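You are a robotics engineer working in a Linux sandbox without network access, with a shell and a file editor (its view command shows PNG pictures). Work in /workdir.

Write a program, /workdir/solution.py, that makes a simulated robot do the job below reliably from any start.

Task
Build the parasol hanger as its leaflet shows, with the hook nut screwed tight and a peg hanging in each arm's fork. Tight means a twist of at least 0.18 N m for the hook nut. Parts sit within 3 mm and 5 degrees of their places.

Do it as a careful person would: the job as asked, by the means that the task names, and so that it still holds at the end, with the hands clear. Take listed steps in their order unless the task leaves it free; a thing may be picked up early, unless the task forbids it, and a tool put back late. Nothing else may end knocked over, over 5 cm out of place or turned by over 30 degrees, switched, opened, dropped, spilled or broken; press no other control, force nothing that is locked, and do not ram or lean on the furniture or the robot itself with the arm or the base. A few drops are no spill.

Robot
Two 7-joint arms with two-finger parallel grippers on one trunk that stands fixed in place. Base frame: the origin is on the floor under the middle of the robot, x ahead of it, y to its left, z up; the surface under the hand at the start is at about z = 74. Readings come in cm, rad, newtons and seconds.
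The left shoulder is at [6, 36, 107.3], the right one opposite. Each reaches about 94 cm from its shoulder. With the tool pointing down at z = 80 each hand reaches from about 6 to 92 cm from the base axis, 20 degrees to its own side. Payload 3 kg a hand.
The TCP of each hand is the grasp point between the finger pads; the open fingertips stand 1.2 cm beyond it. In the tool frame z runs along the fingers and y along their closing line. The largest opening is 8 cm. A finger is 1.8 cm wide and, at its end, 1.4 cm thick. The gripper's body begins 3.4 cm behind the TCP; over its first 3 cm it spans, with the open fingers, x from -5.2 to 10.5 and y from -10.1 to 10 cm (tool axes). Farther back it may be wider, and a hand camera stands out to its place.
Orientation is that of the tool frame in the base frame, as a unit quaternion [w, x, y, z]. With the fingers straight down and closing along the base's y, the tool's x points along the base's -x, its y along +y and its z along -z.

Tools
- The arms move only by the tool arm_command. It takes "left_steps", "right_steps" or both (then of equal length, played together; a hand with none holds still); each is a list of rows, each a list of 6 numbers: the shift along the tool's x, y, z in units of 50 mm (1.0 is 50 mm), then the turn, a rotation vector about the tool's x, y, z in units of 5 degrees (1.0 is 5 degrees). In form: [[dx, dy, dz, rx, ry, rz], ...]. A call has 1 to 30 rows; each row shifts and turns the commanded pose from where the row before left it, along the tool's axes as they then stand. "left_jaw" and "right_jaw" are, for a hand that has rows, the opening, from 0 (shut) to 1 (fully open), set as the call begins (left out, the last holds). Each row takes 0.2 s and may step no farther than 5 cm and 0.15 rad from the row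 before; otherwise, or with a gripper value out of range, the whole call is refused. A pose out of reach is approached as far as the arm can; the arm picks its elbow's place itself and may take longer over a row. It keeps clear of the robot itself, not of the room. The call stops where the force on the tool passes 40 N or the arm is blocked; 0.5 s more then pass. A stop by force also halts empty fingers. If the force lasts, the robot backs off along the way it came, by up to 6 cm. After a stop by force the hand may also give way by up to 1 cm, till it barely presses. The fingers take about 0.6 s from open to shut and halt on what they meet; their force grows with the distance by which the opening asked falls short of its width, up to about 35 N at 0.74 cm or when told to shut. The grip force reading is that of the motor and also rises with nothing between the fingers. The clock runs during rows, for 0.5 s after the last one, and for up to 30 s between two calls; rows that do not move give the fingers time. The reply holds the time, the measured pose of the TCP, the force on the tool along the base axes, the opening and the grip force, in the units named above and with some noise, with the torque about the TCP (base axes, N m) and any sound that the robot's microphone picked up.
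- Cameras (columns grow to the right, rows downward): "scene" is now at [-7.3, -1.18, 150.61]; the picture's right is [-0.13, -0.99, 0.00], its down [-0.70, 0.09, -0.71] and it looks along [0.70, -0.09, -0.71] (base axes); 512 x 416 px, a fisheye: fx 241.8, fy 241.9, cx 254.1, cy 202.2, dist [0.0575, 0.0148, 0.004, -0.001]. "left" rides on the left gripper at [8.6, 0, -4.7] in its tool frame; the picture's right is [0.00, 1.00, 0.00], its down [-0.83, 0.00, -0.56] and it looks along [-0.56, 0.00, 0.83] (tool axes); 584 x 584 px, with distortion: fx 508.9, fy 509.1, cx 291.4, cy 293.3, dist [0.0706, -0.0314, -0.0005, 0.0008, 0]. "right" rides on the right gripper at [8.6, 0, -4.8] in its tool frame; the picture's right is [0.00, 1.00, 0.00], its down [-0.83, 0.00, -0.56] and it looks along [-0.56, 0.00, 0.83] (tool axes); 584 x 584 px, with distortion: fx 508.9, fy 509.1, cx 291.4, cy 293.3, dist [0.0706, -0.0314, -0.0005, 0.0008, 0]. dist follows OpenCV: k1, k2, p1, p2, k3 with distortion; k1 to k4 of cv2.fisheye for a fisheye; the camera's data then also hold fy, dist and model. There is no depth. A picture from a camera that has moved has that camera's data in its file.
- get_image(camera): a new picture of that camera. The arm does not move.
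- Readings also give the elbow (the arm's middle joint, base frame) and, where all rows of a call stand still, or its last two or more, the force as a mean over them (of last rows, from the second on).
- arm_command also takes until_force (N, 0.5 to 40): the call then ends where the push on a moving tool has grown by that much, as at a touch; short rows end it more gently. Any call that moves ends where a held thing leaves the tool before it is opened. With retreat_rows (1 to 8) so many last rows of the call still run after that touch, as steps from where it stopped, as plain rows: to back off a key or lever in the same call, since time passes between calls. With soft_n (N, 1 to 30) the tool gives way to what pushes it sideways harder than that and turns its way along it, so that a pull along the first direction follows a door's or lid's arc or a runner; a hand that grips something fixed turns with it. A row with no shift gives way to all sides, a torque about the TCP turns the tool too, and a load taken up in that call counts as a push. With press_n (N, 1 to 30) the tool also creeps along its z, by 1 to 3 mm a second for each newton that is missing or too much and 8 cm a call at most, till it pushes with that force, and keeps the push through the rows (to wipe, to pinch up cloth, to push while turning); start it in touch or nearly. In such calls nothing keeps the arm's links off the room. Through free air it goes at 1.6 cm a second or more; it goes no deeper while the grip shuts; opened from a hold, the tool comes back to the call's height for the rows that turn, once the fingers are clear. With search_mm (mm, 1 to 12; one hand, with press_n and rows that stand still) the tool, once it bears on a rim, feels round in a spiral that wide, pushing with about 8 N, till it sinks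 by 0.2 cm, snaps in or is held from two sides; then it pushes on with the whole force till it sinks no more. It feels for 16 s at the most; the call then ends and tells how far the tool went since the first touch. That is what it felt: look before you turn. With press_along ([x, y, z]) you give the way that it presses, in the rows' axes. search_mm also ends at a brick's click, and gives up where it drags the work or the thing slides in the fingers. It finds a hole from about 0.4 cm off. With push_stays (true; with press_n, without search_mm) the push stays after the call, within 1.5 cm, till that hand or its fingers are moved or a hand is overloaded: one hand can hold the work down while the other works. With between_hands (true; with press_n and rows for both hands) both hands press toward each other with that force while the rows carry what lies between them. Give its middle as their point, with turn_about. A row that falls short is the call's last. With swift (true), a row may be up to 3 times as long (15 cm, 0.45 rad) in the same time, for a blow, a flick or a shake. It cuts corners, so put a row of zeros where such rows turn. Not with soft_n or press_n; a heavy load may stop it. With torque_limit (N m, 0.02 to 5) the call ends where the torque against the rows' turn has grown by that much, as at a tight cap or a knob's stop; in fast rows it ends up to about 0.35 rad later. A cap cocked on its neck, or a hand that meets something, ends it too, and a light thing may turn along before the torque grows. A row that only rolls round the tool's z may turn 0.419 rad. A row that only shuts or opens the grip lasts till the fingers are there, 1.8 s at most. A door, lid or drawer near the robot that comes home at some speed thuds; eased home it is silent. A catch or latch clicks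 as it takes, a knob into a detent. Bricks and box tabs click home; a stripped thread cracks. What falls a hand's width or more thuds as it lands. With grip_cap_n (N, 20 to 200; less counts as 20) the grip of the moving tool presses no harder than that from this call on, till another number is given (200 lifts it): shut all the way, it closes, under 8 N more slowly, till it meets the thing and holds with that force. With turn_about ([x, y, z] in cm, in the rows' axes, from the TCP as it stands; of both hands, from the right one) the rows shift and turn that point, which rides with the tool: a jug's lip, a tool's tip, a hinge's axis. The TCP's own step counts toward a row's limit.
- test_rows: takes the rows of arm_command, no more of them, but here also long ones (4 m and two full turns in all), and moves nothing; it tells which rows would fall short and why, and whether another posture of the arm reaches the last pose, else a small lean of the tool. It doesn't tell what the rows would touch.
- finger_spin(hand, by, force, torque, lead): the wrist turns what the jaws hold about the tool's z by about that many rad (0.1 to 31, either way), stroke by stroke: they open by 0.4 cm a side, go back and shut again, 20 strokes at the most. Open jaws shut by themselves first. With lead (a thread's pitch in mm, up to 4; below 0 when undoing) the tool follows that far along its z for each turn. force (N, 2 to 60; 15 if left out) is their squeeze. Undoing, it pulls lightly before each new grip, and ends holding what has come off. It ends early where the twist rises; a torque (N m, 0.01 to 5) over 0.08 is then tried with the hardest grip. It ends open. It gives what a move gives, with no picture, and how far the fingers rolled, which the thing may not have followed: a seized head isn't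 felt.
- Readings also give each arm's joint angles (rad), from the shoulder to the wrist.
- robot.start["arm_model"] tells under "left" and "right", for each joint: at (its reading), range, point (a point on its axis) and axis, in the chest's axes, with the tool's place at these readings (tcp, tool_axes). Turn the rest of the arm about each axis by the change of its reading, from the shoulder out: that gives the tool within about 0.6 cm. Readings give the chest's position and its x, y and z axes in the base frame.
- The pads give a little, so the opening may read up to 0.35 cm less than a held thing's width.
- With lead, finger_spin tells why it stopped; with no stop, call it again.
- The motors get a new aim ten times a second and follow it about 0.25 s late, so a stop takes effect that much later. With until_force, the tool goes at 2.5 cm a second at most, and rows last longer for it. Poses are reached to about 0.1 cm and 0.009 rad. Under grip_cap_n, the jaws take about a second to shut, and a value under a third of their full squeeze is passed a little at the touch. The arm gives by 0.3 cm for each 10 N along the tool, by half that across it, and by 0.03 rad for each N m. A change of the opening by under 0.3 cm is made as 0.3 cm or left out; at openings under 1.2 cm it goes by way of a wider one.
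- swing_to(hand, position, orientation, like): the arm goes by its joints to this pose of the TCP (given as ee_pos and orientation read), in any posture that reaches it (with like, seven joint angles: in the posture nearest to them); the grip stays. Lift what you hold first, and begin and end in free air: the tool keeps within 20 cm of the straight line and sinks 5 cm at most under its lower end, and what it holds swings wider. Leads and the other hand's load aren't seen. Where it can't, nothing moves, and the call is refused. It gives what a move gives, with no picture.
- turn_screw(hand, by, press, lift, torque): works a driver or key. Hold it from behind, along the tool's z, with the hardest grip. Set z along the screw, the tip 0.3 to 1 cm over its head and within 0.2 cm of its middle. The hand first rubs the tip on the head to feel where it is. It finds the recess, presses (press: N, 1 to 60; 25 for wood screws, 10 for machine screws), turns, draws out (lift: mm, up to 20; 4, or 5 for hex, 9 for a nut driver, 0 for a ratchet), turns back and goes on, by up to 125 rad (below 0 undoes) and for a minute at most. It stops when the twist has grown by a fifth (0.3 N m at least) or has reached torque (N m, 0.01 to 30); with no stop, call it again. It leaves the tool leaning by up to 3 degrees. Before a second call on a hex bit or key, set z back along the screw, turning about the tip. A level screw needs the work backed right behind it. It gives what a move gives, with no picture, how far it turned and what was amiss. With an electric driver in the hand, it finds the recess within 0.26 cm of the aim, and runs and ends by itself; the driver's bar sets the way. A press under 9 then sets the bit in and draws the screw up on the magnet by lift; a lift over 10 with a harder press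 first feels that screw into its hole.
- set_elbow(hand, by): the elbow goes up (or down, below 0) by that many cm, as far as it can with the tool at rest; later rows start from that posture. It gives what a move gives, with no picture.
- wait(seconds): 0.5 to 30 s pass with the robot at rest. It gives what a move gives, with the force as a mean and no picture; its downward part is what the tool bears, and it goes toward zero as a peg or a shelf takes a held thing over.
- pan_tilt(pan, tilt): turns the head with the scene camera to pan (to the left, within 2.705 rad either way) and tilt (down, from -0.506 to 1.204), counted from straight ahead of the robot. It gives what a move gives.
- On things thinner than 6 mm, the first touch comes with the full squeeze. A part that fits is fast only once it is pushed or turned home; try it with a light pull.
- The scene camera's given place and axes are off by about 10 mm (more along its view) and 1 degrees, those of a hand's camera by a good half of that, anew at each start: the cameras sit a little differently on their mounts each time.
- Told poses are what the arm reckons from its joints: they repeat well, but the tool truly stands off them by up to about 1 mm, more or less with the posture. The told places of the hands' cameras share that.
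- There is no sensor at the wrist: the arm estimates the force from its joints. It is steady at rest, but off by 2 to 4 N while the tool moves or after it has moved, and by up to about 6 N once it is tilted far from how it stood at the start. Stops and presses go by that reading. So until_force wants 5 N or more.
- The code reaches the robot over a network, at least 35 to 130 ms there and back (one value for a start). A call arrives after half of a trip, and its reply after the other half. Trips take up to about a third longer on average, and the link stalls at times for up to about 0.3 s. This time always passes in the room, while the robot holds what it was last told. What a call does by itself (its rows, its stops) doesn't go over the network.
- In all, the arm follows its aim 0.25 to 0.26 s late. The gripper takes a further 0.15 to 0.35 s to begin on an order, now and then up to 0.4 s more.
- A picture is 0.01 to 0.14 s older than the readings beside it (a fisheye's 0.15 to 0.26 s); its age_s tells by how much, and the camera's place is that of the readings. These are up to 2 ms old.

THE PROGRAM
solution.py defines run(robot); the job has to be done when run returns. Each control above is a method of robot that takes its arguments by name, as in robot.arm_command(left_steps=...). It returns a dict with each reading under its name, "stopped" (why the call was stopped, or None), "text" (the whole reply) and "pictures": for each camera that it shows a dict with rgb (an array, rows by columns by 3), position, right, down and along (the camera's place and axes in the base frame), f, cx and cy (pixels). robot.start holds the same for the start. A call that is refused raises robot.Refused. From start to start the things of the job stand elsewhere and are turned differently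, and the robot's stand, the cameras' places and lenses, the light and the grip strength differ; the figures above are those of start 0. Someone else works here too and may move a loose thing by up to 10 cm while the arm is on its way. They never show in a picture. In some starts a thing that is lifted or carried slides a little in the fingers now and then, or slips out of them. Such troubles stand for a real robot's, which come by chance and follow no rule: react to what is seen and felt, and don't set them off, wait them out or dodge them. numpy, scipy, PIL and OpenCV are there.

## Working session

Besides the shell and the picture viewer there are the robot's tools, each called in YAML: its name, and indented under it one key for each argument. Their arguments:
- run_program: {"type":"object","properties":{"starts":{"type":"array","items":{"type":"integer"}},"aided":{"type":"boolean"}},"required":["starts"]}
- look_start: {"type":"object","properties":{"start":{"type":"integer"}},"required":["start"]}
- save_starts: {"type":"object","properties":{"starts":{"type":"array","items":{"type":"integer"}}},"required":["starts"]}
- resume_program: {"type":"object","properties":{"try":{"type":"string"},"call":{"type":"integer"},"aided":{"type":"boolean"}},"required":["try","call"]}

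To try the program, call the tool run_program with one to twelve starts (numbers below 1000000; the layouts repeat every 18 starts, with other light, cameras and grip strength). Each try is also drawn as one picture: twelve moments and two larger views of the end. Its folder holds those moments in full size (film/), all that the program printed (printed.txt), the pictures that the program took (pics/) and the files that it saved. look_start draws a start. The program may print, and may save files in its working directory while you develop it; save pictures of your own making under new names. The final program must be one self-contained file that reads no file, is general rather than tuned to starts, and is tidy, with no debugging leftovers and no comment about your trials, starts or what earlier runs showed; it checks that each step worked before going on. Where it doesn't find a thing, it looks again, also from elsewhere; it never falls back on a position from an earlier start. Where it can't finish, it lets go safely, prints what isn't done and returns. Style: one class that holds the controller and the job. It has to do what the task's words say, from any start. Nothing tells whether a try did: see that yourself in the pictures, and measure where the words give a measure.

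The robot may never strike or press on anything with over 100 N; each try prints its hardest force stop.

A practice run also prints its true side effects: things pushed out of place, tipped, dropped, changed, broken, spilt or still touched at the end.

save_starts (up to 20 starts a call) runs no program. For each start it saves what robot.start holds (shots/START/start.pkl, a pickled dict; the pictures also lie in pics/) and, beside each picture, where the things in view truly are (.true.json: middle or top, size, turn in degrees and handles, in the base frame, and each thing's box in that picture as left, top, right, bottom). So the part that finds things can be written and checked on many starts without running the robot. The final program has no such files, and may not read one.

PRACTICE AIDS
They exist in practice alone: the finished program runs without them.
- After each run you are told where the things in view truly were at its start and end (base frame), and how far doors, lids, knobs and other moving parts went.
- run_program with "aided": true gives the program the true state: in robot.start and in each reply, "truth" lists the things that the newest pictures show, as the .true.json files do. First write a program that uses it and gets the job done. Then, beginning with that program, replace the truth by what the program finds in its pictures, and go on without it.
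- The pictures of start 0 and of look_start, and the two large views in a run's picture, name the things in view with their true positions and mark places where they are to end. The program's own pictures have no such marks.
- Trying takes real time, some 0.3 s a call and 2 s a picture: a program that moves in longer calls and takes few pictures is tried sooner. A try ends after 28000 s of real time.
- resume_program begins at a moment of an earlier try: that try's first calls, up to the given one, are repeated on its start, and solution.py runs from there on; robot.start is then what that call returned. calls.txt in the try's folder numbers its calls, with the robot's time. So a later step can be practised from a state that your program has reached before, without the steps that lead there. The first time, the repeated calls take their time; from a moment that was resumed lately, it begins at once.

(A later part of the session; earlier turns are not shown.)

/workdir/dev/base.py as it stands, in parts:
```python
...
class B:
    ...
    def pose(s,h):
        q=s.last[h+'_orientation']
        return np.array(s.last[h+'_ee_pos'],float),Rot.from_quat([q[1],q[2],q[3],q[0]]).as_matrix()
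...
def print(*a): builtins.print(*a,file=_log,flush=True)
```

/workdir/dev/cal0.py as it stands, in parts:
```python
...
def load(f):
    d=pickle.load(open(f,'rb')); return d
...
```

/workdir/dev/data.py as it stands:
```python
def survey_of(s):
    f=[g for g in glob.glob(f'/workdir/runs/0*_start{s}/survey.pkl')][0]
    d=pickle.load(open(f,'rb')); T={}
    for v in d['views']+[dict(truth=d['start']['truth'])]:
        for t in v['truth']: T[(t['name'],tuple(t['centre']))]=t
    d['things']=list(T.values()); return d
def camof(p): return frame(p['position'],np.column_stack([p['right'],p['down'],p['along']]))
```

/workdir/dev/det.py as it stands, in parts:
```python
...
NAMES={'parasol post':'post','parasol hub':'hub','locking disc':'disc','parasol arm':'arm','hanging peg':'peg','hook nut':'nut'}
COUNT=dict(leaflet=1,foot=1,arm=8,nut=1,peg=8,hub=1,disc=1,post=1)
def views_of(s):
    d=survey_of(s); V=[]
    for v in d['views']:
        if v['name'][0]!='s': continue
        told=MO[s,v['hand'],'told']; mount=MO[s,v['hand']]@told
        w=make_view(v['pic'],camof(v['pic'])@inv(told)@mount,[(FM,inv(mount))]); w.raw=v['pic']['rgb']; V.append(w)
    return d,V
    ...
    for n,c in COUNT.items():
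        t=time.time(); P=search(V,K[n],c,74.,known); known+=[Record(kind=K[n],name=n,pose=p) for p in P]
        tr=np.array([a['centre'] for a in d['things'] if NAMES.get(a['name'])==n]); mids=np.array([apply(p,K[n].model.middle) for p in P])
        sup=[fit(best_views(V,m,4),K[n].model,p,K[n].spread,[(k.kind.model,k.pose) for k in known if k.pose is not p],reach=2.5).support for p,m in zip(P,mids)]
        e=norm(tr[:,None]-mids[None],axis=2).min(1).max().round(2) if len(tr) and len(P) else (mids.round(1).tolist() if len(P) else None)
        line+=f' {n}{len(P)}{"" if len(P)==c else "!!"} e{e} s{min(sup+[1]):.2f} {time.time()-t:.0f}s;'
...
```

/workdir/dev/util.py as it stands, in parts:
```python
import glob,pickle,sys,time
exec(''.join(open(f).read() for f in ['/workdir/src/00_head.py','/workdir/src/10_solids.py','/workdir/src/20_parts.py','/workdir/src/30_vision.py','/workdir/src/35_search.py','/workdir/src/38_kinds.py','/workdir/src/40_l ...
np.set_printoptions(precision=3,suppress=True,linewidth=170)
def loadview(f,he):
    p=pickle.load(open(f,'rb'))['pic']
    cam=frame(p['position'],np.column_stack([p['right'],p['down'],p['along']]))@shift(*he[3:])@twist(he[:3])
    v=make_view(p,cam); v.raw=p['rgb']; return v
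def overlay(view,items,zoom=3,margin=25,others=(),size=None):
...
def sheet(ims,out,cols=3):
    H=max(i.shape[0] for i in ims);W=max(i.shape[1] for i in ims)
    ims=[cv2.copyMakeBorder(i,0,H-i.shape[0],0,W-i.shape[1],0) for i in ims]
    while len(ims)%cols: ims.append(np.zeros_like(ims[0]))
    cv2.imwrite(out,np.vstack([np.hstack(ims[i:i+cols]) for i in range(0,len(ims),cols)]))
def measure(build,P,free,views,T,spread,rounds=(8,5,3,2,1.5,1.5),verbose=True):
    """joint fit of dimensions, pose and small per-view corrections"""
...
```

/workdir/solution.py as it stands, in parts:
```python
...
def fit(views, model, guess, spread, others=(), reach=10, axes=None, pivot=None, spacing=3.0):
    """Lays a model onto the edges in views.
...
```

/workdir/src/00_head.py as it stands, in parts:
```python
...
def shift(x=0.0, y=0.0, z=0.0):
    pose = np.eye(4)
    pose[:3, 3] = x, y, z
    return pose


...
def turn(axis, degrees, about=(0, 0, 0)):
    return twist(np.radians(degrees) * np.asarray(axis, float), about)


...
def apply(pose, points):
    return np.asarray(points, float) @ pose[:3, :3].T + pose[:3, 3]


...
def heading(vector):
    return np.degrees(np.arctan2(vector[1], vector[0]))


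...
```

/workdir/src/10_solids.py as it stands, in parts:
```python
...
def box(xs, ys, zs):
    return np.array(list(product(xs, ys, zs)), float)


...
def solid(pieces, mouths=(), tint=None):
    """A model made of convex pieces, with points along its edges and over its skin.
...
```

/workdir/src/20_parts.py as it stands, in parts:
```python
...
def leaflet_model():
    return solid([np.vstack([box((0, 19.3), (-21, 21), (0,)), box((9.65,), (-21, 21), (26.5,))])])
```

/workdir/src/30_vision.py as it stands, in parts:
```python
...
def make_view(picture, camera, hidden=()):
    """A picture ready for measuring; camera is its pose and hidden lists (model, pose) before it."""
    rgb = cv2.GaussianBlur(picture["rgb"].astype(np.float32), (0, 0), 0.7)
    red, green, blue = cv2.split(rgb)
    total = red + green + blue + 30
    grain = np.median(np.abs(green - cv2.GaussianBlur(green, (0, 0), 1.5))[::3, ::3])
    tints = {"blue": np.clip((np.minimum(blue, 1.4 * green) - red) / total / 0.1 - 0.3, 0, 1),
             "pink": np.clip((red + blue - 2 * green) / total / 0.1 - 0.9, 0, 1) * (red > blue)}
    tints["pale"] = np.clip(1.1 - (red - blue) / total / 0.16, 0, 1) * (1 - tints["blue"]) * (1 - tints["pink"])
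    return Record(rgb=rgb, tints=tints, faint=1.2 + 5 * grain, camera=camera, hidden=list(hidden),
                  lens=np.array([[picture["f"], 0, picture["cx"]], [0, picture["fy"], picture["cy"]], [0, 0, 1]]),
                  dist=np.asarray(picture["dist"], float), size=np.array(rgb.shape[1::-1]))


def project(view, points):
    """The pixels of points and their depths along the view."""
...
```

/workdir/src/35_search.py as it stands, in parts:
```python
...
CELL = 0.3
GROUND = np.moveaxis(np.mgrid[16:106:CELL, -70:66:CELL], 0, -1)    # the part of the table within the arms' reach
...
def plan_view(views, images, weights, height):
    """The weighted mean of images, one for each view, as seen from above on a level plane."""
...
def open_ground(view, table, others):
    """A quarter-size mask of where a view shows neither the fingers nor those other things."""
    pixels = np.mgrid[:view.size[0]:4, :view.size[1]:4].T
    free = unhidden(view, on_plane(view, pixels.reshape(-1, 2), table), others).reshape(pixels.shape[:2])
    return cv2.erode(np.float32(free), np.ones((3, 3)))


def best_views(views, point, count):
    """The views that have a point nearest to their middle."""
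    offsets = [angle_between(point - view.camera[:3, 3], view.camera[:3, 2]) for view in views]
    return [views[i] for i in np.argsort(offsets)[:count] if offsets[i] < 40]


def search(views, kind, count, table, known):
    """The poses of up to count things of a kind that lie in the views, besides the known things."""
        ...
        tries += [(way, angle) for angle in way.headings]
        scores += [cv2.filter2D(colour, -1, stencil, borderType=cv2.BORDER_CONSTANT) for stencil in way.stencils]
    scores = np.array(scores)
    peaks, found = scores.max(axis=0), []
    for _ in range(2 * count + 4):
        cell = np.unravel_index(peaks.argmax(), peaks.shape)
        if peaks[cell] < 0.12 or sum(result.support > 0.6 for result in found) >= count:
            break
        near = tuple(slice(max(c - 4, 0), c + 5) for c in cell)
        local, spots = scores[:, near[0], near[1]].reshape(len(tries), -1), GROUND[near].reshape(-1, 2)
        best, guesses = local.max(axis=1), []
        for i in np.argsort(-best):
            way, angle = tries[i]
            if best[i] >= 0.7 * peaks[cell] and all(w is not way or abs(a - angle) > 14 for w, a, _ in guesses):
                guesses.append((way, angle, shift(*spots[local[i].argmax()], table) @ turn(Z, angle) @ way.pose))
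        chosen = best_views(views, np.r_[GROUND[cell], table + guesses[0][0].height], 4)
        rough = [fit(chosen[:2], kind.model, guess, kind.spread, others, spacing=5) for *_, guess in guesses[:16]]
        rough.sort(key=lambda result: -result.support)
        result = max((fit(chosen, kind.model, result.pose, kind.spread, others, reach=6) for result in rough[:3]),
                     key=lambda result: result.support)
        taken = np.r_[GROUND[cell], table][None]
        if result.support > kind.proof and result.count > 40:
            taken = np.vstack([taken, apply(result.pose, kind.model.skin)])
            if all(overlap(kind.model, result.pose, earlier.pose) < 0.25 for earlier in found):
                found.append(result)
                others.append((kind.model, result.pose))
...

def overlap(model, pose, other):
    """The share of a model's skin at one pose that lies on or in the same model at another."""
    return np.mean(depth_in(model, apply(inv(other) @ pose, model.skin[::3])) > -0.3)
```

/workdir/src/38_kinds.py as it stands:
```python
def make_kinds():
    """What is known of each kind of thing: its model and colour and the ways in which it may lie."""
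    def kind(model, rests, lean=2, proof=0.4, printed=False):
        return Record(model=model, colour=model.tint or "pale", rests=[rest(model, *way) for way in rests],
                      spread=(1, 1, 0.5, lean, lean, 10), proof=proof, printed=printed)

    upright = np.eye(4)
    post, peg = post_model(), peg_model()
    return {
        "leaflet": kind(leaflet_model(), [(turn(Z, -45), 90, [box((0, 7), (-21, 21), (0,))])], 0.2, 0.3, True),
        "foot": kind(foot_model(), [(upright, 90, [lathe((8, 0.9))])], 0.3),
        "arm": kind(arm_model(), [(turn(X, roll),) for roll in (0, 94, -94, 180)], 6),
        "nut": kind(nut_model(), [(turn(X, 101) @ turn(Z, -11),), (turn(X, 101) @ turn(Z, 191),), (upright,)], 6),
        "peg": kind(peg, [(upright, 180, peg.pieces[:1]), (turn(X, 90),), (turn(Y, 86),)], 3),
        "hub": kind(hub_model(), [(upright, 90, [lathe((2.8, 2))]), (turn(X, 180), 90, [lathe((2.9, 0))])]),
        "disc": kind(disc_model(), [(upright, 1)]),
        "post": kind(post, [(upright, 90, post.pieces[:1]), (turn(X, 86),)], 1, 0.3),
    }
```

View /workdir/v/a.png

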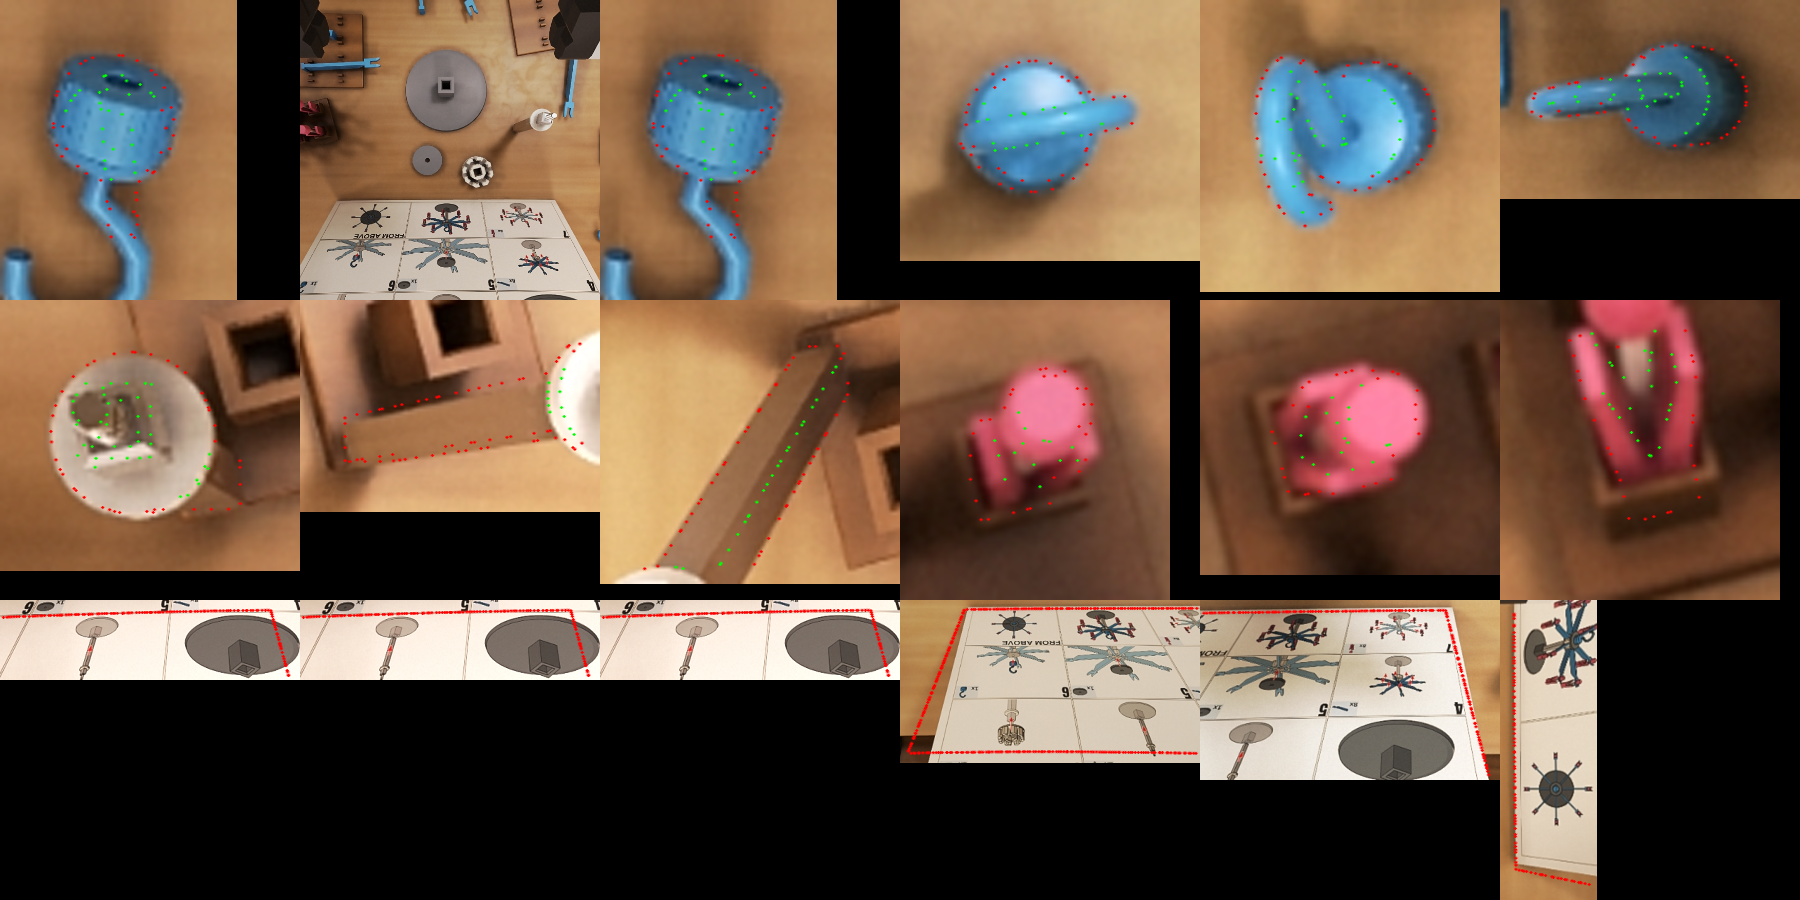

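```bash
cd /workdir; cat > dev/t.py <<'E'
__name__='x'; exec(open('dev/det.py').read())
d,V=views_of(5); P0=[p for k,p in pickle.load(open('dev/found5.pkl','rb')) if k=='leaflet'][0]
def lf(P): return solid([np.vstack([box((0,25),(-P['w'],P['w']),(0,)),box((P['d'],),(-P['w'],P['w']),(26.5,))])])
W=[V[i] for i in (1,2,3,6,7)]
for dd in (12,14,16,18,19.3):
    r=fit(W,lf(dict(w=21,d=dd)),shift(*P0[:2,3],74),[1,1,.05,.05,.05,3],reach=14); print(dd,r.support,r.pose[:3,3],np.round(r.shares,2))
he=np.load('runs/004_start14/he_right.npy'); W=[loadview(f,he) for f in sorted(glob.glob('runs/004_start14/cal_right*.pkl'))]
for dd in (13,14,15,16,17,18,19.3):
    M=lf(dict(w=21,d=dd)); r=fit(W,M,shift(82,-4,74),[1,1,.05,.05,.05,3],reach=24); print(dd,r.support,r.pose[:3,3])
sheet([overlay(v,[(M,r.pose)],size=400) for v in W[:4]],'v/a.png',4)
E
python dev/t.py
```

```text
0.5405240058898926
12 0.6824537 [82.354 -3.994 74.234] [0.68 0.69 0.81 0.69 0.61]
14 0.79052734 [82.365 -3.943 74.193] [0.66 0.98 0.85 0.59 0.85]
16 0.49897653 [82.722 -4.584 73.809] [0.44 0.75 0.9  0.15 0.43]
18 0.61682886 [82.357 -4.528 74.234] [0.31 0.9  0.8  0.37 0.71]
19.3 0.44708133 [82.645 -4.606 73.988] [0.26 0.73 0.63 0.23 0.43]
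13 0.47556576 [83.08  -3.965 74.275]
14 0.55720645 [83.16  -4.001 73.957]
15 0.47258297 [82.968 -4.685 73.694]
16 0.34924513 [82.999 -4.328 73.453]
17 0.34332305 [82.993 -4.195 73.606]
18 0.3130959 [82.829 -4.128 74.047]
19.3 0.3354321 [82.763 -3.724 74.017]
```

```bash
cd /workdir; cat > dev/t.py <<'E'
__name__='x'; exec(open('dev/det.py').read())
def lf(P): return solid([np.vstack([box((0,19.3),(-P['w'],P['w']),(0,)),box((P['d'],),(-P['w'],P['w']),(26.5,))])])
he=np.load('runs/004_start14/he_right.npy'); W=[loadview(f,he) for f in sorted(glob.glob('runs/004_start14/cal_right*.pkl'))]
P,T=measure(lf,dict(w=21,d=13.6),['w','d'],W,shift(83,-4,74),[1,1,.02,.02,.02,2],rounds=(10,6,4,3,2,2))
d,V=views_of(5); P,T=measure(lf,P,['w','d'],[V[i] for i in (1,2,3,6,7)],shift(82.4,-4,74),[1,1,.02,.02,.02,2],rounds=(10,6,4,3,2,2))
E
python dev/t.py
python - <<'E'
s=open('/workdir/src/20_parts.py').read()
s=s.replace("box((9.65,), (-21, 21), (26.5,))","box((13.5,), (-21, 21), (26.5,))")
open('/workdir/src/20_parts.py','w').write(s)
s=open('/workdir/src/35_search.py').read()
old=s[s.index("        near = tuple("):s.index("        chosen = best_views")]
new='''        near = tuple(slice(max(c - 8, 0), c + 9) for c in cell)
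        local, spots = scores[:, near[0], near[1]].reshape(len(tries), -1), GROUND[near].reshape(-1, 2)
        best, guesses = local.max(axis=1), []
        for i in np.argsort(-best):
            way, angle = tries[i]
            rivals = [(a, score) for w, a, score, _ in guesses if w is way]
            if best[i] > 0.4 * peaks[cell] and all(abs(a - angle) > 14 and best[i] > 0.75 * score for a, score in rivals):
                guesses.append((way, angle, best[i], shift(*spots[local[i].argmax()], table) @ turn(Z, angle) @ way.pose))
'''
s=s.replace(old,new).replace("guesses[:16]","guesses[:20]")
s=s.replace('''def overlap(''','''def find_leaflet(views, model, table):
    """The leaflet's pose, from the long pale edge on which it stands, or None."""
    masks = [open_ground(view, table, ()) for view in views]
    pale = plan_view(views, [view.tints["pale"] for view in views], masks, table)[0]
    best, guess = 0.3, None
    for angle in range(-40, 41, 4):
        depth, across = np.moveaxis(np.mgrid[-80:81, -80:81].T.swapaxes(0, 1) * CELL @ turn(Z, angle)[:2, :2], -1, 0)
        sheet = (depth > 0) & (depth < 4) & (np.abs(across) < 21)
        border = (depth > -3) & (depth < 4) & (np.abs(across) < 25) & ~sheet
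        score = cv2.filter2D(pale, -1, np.float32(sheet / sheet.sum() - border / border.sum()), borderType=cv2.BORDER_CONSTANT)
        if score.max() > best:
            best, guess = score.max(), shift(*GROUND.reshape(-1, 2)[score.argmax()], table) @ turn(Z, angle)
    return guess if guess is None else fit(views, model, guess, (1, 1, 0.02, 0.02, 0.02, 3), reach=14, spacing=6).pose


def overlap(''')
open('/workdir/src/35_search.py','w').write(s)
s=open('/workdir/src/38_kinds.py').read()
s=s.replace("[(turn(Z, -45), 90, [box((0, 7), (-21, 21), (0,))])], 0.2, 0.3, True","[], printed=True").replace("(turn(Y, 86),)], 3)","(turn(Y, 86),)], 3, 0.3)")
open('/workdir/src/38_kinds.py','w').write(s)
s=open('/workdir/dev/det.py').read()
s=s.replace("P=search(V,K[n],c,74.,known);","P=search(V,K[n],c,74.,known) if n!='leaflet' else [find_leaflet(V,K[n].model,74.)];").replace("mids.round(1).tolist()","np.r_[mids[0],heading(P[0][:3,0])].round().astype(int).tolist()")
open('/workdir/dev/det.py','w').write(s)
E
export OMP_NUM_THREADS=1 OPENBLAS_NUM_THREADS=1; (python dev/det.py 0 1 2 3 4 5 6 7 8 > /tmp/a.txt 2>&1 & python dev/det.py 9 10 11 12 13 14 15 16 17 > /tmp/b.txt 2>&1; wait); cat /tmp/a.txt /tmp/b.txt | tr -d ' ' | sed 's/;/ /g'
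```

```text
0.5422217845916748
rms 0.37 mean -0.0 w=21.269(0.011) d=14.171(0.022)
pos [83.175 -3.912 73.9  ] rot [-0.001  0.053  0.049] viewcorr max [0.41  0.175 0.078]
rms 0.36 mean 0.04 w=21.049(0.015) d=14.827(0.050)
pos [82.371 -3.975 74.051] rot [0.002 0.006 0.058] viewcorr max [0.087 0.123 0.049]
0.6395649909973145
0:leaflet1e[97,-4,87,0]s0.961s foot1e[66,-4,77,1]s0.782s arm8e0.24s0.627s nut1e[71,38,75,-116]s0.692s peg8e0.24s0.4818s hub1e0.09s0.613s disc1e0.16s0.751s post1e0.1s0.652s 
1:leaflet1e[97,11,87,0]s0.891s foot1e[66,11,76,0]s0.851s arm8e0.26s0.667s nut1e[90,42,77,23]s0.438s peg8e0.33s0.3819s hub1e0.05s0.715s disc1e0.2s0.851s post1e0.16s0.682s 
2:leaflet1e[92,1,87,0]s0.761s foot1e[61,1,77,90]s0.852s arm8e0.45s0.5315s nut1e[75,-4,75,152]s0.653s peg8e0.19s0.4522s hub1e0.16s0.715s disc1e0.15s0.881s post1e58.22s0.363s 
3:leaflet1e[102,-4,87,0]s0.941s foot1e[71,-4,77,0]s0.752s arm8e0.4s0.667s nut1e[74,27,75,8]s0.714s peg8e0.18s0.4019s hub1e0.33s0.5811s disc1e0.15s0.791s post1e0.2s0.812s 
4:leaflet1e[102,-14,87,1]s0.721s foot1e[71,-14,76,0]s0.701s arm8e0.39s0.5518s nut1e0.48s0.5714s peg8e0.16s0.4224s hub1e0.24s0.666s disc1e0.18s0.691s post1e83.05s0.643s 
5:leaflet1e[92,-4,87,0]s0.801s foot1e[61,-4,76,90]s0.842s arm8e0.18s0.627s nut1e[77,15,78,100]s0.5816s peg8e0.19s0.4719s hub1e0.13s0.685s disc1e0.08s0.881s post1e0.17s0.642s 
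6:leaflet1e[92,-4,87,0]s0.851s foot1e[61,-4,76,0]s0.802s arm8e0.28s0.5518s nut1e[75,6,75,-67]s0.663s peg8e0.33s0.4523s hub1e0.1s0.635s disc1e0.06s0.871s post0!!eNones1.003s 
7:leaflet1e[92,-10,87,1]s0.891s foot1e[66,1,77,0]s0.872s arm8e0.56s0.5018s nut1e[64,21,75,-23]s0.673s peg8e0.19s0.4721s hub1e0.19s0.605s disc1e0.17s0.761s post1e0.17s0.702s 
8:leaflet1e[97,-2,87,-2]s0.801s foot1e[66,1,76,90]s0.822s arm8e0.42s0.4720s nut1e[87,33,75,-33]s0.734s peg8e0.2s0.4826s hub1e0.24s0.718s disc1e0.39s0.871s post1e0.22s0.773s 
0.5763416290283203
9:leaflet1e[94,-2,87,-3]s0.961s foot1e[66,6,77,90]s0.721s arm8e0.26s0.4716s nut1e[69,50,75,31]s0.713s peg8e0.29s0.4019s hub1e0.14s0.625s disc1e0.11s0.791s post1e0.08s0.662s 
10:leaflet1e[92,6,87,-1]s0.641s foot1e[61,6,76,90]s0.831s arm8e0.25s0.5616s nut1e[75,-5,75,-15]s0.643s peg8e0.17s0.4521s hub1e0.2s0.725s disc1e0.13s0.771s post1e0.21s0.732s 
11:leaflet1e[92,1,87,0]s0.961s foot1e[61,1,77,90]s0.752s arm8e0.31s0.5818s nut1e0.13s0.713s peg8e0.19s0.4521s hub1e0.1s0.615s disc1e0.06s0.731s post1e0.07s0.652s 
12:leaflet1e[92,-9,87,0]s0.971s foot1e[61,-9,77,90]s0.772s arm8e0.3s0.5219s nut1e[81,22,75,163]s0.764s peg8e0.12s0.4126s hub1e0.13s0.6012s disc1e0.16s0.781s post1e63.66s0.343s 
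13:leaflet1e[99,-9,87,-4]s0.971s foot1e[71,-9,77,90]s0.752s arm8e0.35s0.5921s nut1e0.17s0.714s peg8e0.18s0.4423s hub1e26.91s0.5011s disc1e26.41s0.461s post1e0.15s0.682s 
14:leaflet1e[92,-4,87,0]s0.981s foot1e[61,-4,76,90]s0.801s arm8e0.46s0.626s nut1e[69,17,75,-171]s0.653s peg8e0.2s0.4322s hub1e0.18s0.646s disc1e0.2s0.801s post1e0.09s0.662s 
15:leaflet1e[91,2,87,-1]s0.851s foot1e[61,6,76,0]s0.772s arm8e0.25s0.5220s nut1e[73,7,75,36]s0.5015s peg8e0.26s0.3826s hub1e0.14s0.696s disc1e0.06s0.721s post0!!eNones1.003s 
16:leaflet1e[96,5,87,-1]s0.641s foot1e[66,6,77,2]s0.732s arm8e0.41s0.649s nut1e[94,32,75,5]s0.684s peg8e0.2s0.4024s hub1e0.34s0.635s disc1e0.31s0.821s post1e0.22s0.692s 
17:leaflet1e[97,-4,87,0]s0.961s foot1e[66,-4,76,0]s0.732s arm8e0.28s0.4221s nut1e[79,-2,75,28]s0.6016s peg8e0.18s0.4420s hub1e0.2s0.645s disc1e0.15s0.811s post1e0.15s0.672s 
```

```bash
cd /workdir; sed -i 's/box((13.5,), (-21, 21), (26.5,))/box((14.5,), (-21, 21), (26.5,))/' src/20_parts.py; cat > dev/t.py <<'E'
__name__='x'; exec(open('dev/det.py').read()); ims=[]
for s in (2,4,6,12,15,13):
    d,V=views_of(s); F=[(K[k].model,p) for k,p in pickle.load(open(f'dev/found{s}.pkl','rb')) if k!='post' and (s!=13 or k not in('hub','disc'))]
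    h=87.55 if s!=13 else 76
    c=plan_view(V,[v.tints['pale'] for v in V],[open_ground(v,74,F) for v in V],h)[0]
    im=cv2.cvtColor(np.uint8(c*255),cv2.COLOR_GRAY2BGR); p=[a['centre'] for a in d['things'] if a['name']==('parasol post' if s!=13 else 'parasol hub')][0]
    cv2.circle(im,(int((p[1]+70)/.3),int((p[0]-16)/.3)),14,(0,0,255)); ims.append(np.ascontiguousarray(im[::-1,::-1]))
    q=np.r_[p[:2],h]; cr=[]
    for v in (best_views(V,q,3)*3)[:3]:
        u=project(v,q[None])[0][0]; cr.append(cv2.resize(cv2.getRectSubPix(v.raw,(75,75),tuple(u))[...,::-1],(100,100)))
    ims[-1]=np.hstack([ims[-1],np.vstack(cr)])
sheet(ims,'v/a.png',3)
E
python dev/t.py
```

```text
0.547515869140625
```

View /workdir/v/a.png

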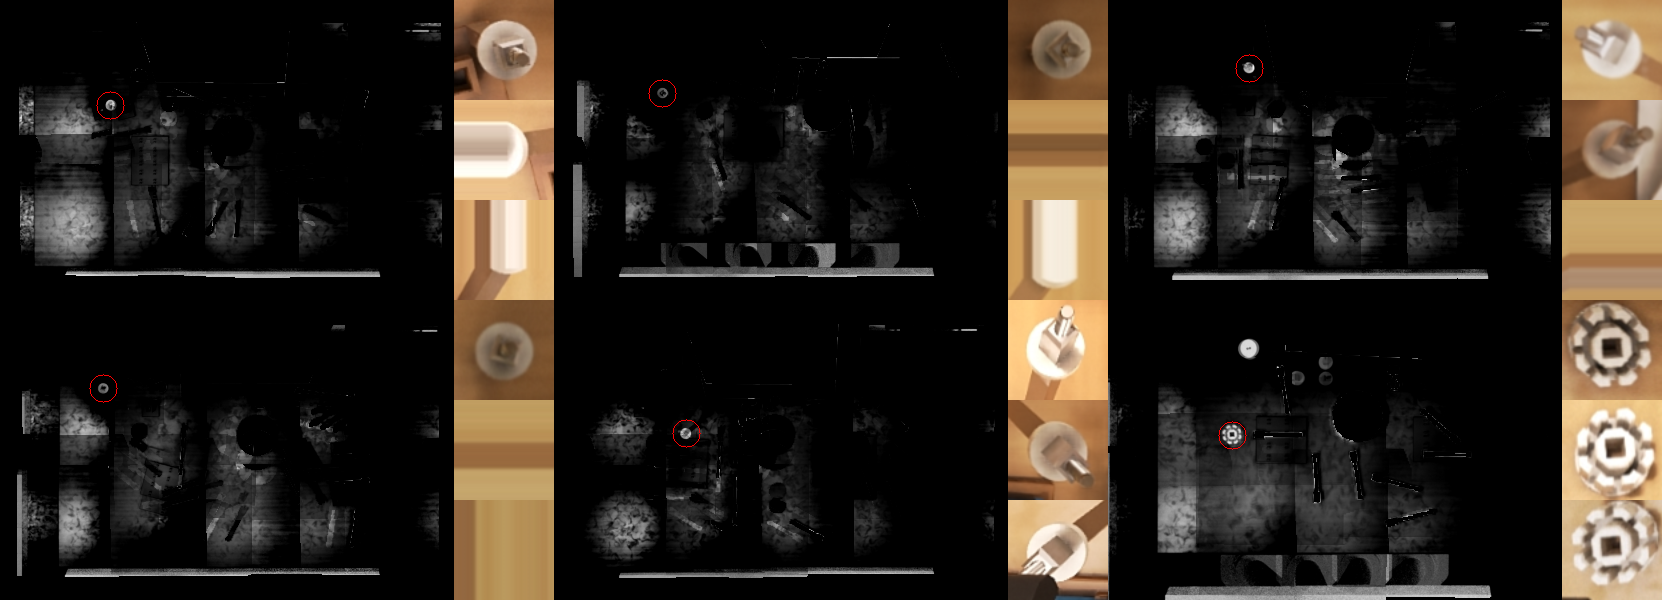

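```bash
cd /workdir; python - <<'E'
s=open('/workdir/src/30_vision.py').read()
s=s.replace('''    tints["pale"] = np.clip(1.1 - (red - blue) / total / 0.16, 0, 1) * (1 - tints["blue"]) * (1 - tints["pink"])
''','''    tints["pale"] = (np.clip(1.3 - (red - blue) / total / 0.16, 0, 1) * np.clip(total / 40 - 3.2, 0, 1)
                     * (1 - tints["blue"]) * (1 - tints["pink"]))
''')
open('/workdir/src/30_vision.py','w').write(s)
s=open('/workdir/dev/det.py').read()
s=s.replace("hub=1,disc=1","disc=1,hub=1")
open('/workdir/dev/det.py','w').write(s)
E
cat > dev/t.py <<'E'
__name__='x'; exec(open('dev/det.py').read())
import inspect
src=open('src/35_search.py').read().replace("        rough.sort(","        print(GROUND[cell],peaks[cell].round(2),len(chosen),[(round(float(w.height),1),int(a),round(float(b),2),round(float(r.support),2)) for (w,a,b,g),r in zip(guesses,rough)])\n        rough.sort(")
exec(src)
for s,n in ((1,'nut'),(15,'nut'),(13,'hub'),(4,'post')):
    d,V=views_of(s); F=[Record(kind=K[k],pose=p) for k,p in pickle.load(open(f'dev/found{s}.pkl','rb')) if k in ('leaflet','foot','arm')]
    print(s,n); P=search(V,K[n],1,74.,F); print(P[0][:3,2:].T)
    if n=='nut': print([ (P[0]@turn(Z,0))[2,:3]])
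for s in (0,2,3,6,7,8,9):
    P=[p for k,p in pickle.load(open(f'dev/found{s}.pkl','rb')) if k=='nut'][0]; print(P[2],apply(P,K['nut'].model.corners)[:,2].min())
print([w.pose[2] for w in K['nut'].rests])
E
python dev/t.py | cut -c1-260
```

```text
0.6161987781524658
1 nut
[89.2 42.5] 0.72 2 [(3.5, 165, 0.72, 0.38), (3.5, 345, 0.72, 0.43), (3.5, 180, 0.71, 0.42), (3.5, 0, 0.71, 0.5), (3.5, 195, 0.7, 0.47), (3.5, 15, 0.7, 0.47), (3.5, 330, 0.7, 0.48), (3.5, 150, 0.7, 0.49), (3.5, 105, 0.69, 0.35), (3.5, 285, 0.69, 0.33), (3.5, 25
[91.6 40.4] 0.37 2 [(3.5, 165, 0.72, 0.42), (3.5, 345, 0.72, 0.4), (3.5, 180, 0.71, 0.41), (3.5, 0, 0.71, 0.51), (3.5, 195, 0.7, 0.45), (3.5, 15, 0.7, 0.54), (3.5, 330, 0.7, 0.38), (3.5, 150, 0.7, 0.52), (3.5, 105, 0.69, 0.32), (3.5, 285, 0.69, 0.31), (3.5, 25
[86.8 42.5] 0.36 2 [(3.5, 165, 0.72, 0.42), (3.5, 345, 0.72, 0.4), (3.5, 180, 0.71, 0.43), (3.5, 0, 0.71, 0.38), (3.5, 330, 0.7, 0.38), (3.5, 150, 0.7, 0.52), (3.5, 195, 0.7, 0.36), (3.5, 15, 0.7, 0.4), (3.5, 105, 0.69, 0.32), (3.5, 285, 0.69, 0.31), (3.5, 255
[89.5 39.8] 0.35 2 [(3.5, 165, 0.71, 0.39), (3.5, 345, 0.71, 0.46), (3.5, 180, 0.7, 0.48), (3.5, 0, 0.7, 0.49), (3.5, 195, 0.69, 0.45), (3.5, 15, 0.69, 0.49), (3.5, 285, 0.69, 0.28), (3.5, 105, 0.69, 0.41), (3.5, 90, 0.68, 0.42), (3.5, 270, 0.68, 0.28), (1.6, 
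[88.  45.2] 0.3 2 [(3.5, 150, 0.68, 0.45), (3.5, 330, 0.68, 0.43), (3.5, 345, 0.67, 0.48), (3.5, 165, 0.67, 0.4), (3.5, 90, 0.66, 0.34), (3.5, 270, 0.66, 0.37), (3.5, 255, 0.66, 0.23), (3.5, 75, 0.66, 0.37), (3.5, 45, 0.66, 0.44), (3.5, 225, 0.66, 0.38), (3.5,
[91.3 45.2] 0.28 2 [(3.5, 150, 0.68, 0.45), (3.5, 330, 0.68, 0.43), (3.5, 345, 0.67, 0.48), (3.5, 165, 0.67, 0.4), (3.5, 90, 0.66, 0.34), (3.5, 270, 0.66, 0.37), (3.5, 255, 0.66, 0.23), (3.5, 75, 0.66, 0.37), (3.5, 45, 0.66, 0.44), (3.5, 225, 0.66, 0.38), (3.5
[[ 0.005 -0.166  0.986]
 [89.757 42.848 73.835]]
[array([0.06 , 0.155, 0.986])]
15 nut
[73.3  7.1] 0.64 4 [(1.6, 225, 0.64, 0.62), (1.6, 210, 0.62, 0.61), (3.5, 90, 0.58, 0.27), (3.5, 270, 0.58, 0.31), (3.5, 285, 0.57, 0.3), (3.5, 105, 0.57, 0.36), (3.5, 75, 0.57, 0.26), (3.5, 255, 0.57, 0.27), (3.5, 330, 0.57, 0.28), (3.5, 150, 0.57, 0.3), (1.6
[76.6  3.2] 0.37 4 [(3.5, 90, 0.58, 0.23), (3.5, 270, 0.58, 0.28), (3.5, 285, 0.57, 0.26), (3.5, 105, 0.57, 0.31), (3.5, 75, 0.57, 0.21), (3.5, 255, 0.57, 0.2), (3.5, 330, 0.57, 0.25), (3.5, 150, 0.57, 0.24), (3.5, 135, 0.56, 0.22), (3.5, 315, 0.56, 0.31), (3.
[74.8  8. ] 0.35 4 [(1.6, 225, 0.64, 0.54), (1.6, 210, 0.62, 0.62), (1.6, 225, 0.56, 0.51), (1.6, 210, 0.56, 0.5), (1.6, 255, 0.45, 0.11), (3.5, 75, 0.44, 0.21), (3.5, 255, 0.44, 0.19), (3.5, 90, 0.44, 0.26), (3.5, 270, 0.44, 0.3), (3.5, 240, 0.44, 0.17), (3.5
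[72.7  3.2] 0.34 4 [(3.5, 90, 0.58, 0.23), (3.5, 270, 0.58, 0.28), (3.5, 285, 0.57, 0.26), (3.5, 105, 0.57, 0.31), (3.5, 75, 0.57, 0.21), (3.5, 255, 0.57, 0.2), (3.5, 330, 0.57, 0.25), (3.5, 150, 0.57, 0.24), (3.5, 135, 0.56, 0.22), (3.5, 315, 0.56, 0.31), (3.
[71.8  5.3] 0.33 4 [(1.6, 225, 0.64, 0.54), (1.6, 210, 0.62, 0.62), (1.6, 225, 0.56, 0.51), (1.6, 210, 0.56, 0.5), (3.5, 90, 0.56, 0.25), (3.5, 270, 0.56, 0.3), (3.5, 285, 0.56, 0.29), (3.5, 105, 0.56, 0.31), (3.5, 75, 0.56, 0.22), (3.5, 255, 0.56, 0.22), (3.5
[74.8  2.3] 0.32 4 [(3.5, 90, 0.58, 0.23), (3.5, 270, 0.58, 0.28), (3.5, 285, 0.57, 0.26), (3.5, 105, 0.57, 0.31), (3.5, 75, 0.57, 0.21), (3.5, 255, 0.57, 0.2), (3.5, 330, 0.57, 0.25), (3.5, 150, 0.57, 0.24), (3.5, 135, 0.56, 0.22), (3.5, 315, 0.56, 0.31), (3.
[[-0.564  0.811 -0.156]
 [75.308  4.332 75.584]]
[array([ 0.085, -0.984, -0.156])]
13 hub
[91.3 23.9] 0.83 3 [(2.0, 0, 0.83, 0.17), (2.0, 15, 0.83, 0.16), (2.0, 30, 0.83, 0.18), (2.0, 45, 0.83, 0.17), (2.0, 60, 0.83, 0.16), (2.0, 75, 0.83, 0.16), (2.4, 0, 0.78, 0.52), (2.4, 15, 0.78, 0.52), (2.4, 30, 0.78, 0.49), (2.4, 45, 0.78, 0.48), (2.4, 60, 0.
[65.5 28.7] 0.51 4 [(2.0, 0, 0.51, 0.66), (2.0, 15, 0.51, 0.66), (2.0, 30, 0.51, 0.45), (2.0, 45, 0.51, 0.58), (2.0, 60, 0.51, 0.59), (2.0, 75, 0.51, 0.44), (2.4, 0, 0.48, 0.56), (2.4, 15, 0.48, 0.57), (2.4, 30, 0.48, 0.52), (2.4, 45, 0.48, 0.48), (2.4, 60, 0.
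[32.8 48.2] 0.27 2 [(2.0, 0, 0.27, 0.09), (2.0, 15, 0.27, 0.08), (2.0, 30, 0.27, 0.08), (2.0, 45, 0.27, 0.06), (2.0, 60, 0.27, 0.09), (2.0, 75, 0.27, 0.05), (2.4, 0, 0.26, 0.14), (2.4, 15, 0.26, 0.15), (2.4, 30, 0.26, 0.16), (2.4, 45, 0.26, 0.14), (2.4, 60, 0.
[16.9 45.5] 0.25 1 [(2.4, 0, 0.25, 0.2), (2.4, 15, 0.25, 0.21), (2.4, 45, 0.25, 0.25), (2.4, 30, 0.25, 0.21), (2.4, 75, 0.25, 0.21), (2.4, 60, 0.25, 0.24), (2.0, 0, 0.22, 0.1), (2.0, 15, 0.22, 0.13), (2.0, 60, 0.22, 0.1), (2.0, 75, 0.22, 0.1), (2.0, 30, 0.22, 
[ 23.8 -16. ] 0.23 4 [(2.4, 0, 0.23, 0.12), (2.4, 15, 0.23, 0.12), (2.4, 45, 0.23, 0.12), (2.4, 30, 0.23, 0.11), (2.4, 75, 0.23, 0.12), (2.4, 60, 0.23, 0.11), (2.0, 0, 0.22, 0.08), (2.0, 15, 0.22, 0.06), (2.0, 60, 0.22, 0.06), (2.0, 75, 0.22, 0.07), (2.0, 30, 
[41.8 48.5] 0.23 4 [(2.0, 0, 0.23, 0.05), (2.0, 15, 0.23, 0.03), (2.0, 30, 0.23, 0.03), (2.0, 45, 0.23, 0.03), (2.0, 60, 0.23, 0.04), (2.0, 75, 0.23, 0.04), (2.4, 0, 0.22, 0.13), (2.4, 15, 0.22, 0.12), (2.4, 30, 0.22, 0.12), (2.4, 45, 0.22, 0.11), (2.4, 60, 0.
[[-0.003  0.065 -0.998]
 [91.687 23.741 74.542]]
4 post
[16.6 39.8] 0.46 2 [(1.6, 0, 0.46, 0.32), (1.6, 180, 0.46, 0.33), (1.6, 354, 0.36, 0.16)]
[16.6 -8.5] 0.45 2 [(1.6, 0, 0.45, 0.33), (1.6, 180, 0.45, 0.13)]
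[54.7 58.7] 0.39 2 [(13.6, 0, 0.39, 0.12), (13.6, 15, 0.39, 0.13), (13.6, 30, 0.39, 0.09), (13.6, 45, 0.39, 0.1), (13.6, 60, 0.39, 0.14), (13.6, 75, 0.39, 0.11)]
[25.3 65. ] 0.38 1 [(1.6, 270, 0.38, 0.15), (1.6, 90, 0.37, 0.25)]
[ 16.6 -19. ] 0.37 3 [(1.6, 0, 0.39, 0.36), (1.6, 180, 0.39, 0.26)]
[77.8 33.5] 0.37 3 [(13.6, 0, 0.37, 0.66), (13.6, 15, 0.37, 0.8), (13.6, 30, 0.37, 0.8), (13.6, 45, 0.37, 0.8), (13.6, 60, 0.37, 0.79), (13.6, 75, 0.37, 0.79)]
[[ 0.001  0.005  1.   ]
 [77.901 33.442 73.852]]
[ 0.198 -0.966 -0.169 75.717] 73.99171688435223
[ 0.046 -0.985 -0.168 75.614] 73.88759489182621
[ 0.14  -0.978 -0.155 75.745] 74.03348190602249
[ 0.145 -0.977 -0.155 75.467] 73.75583959898435
[ 0.17  -0.973 -0.156 75.722] 74.00994893887754
[ 0.11  -0.981 -0.163 75.759] 74.03822355580328
[ 0.145 -0.978 -0.152 75.467] 73.76008355690175
[array([-0.187,  0.964, -0.191,  1.752]), array([-0.187, -0.964, -0.191,  1.752]), array([0., 0., 1., 0.])]
```

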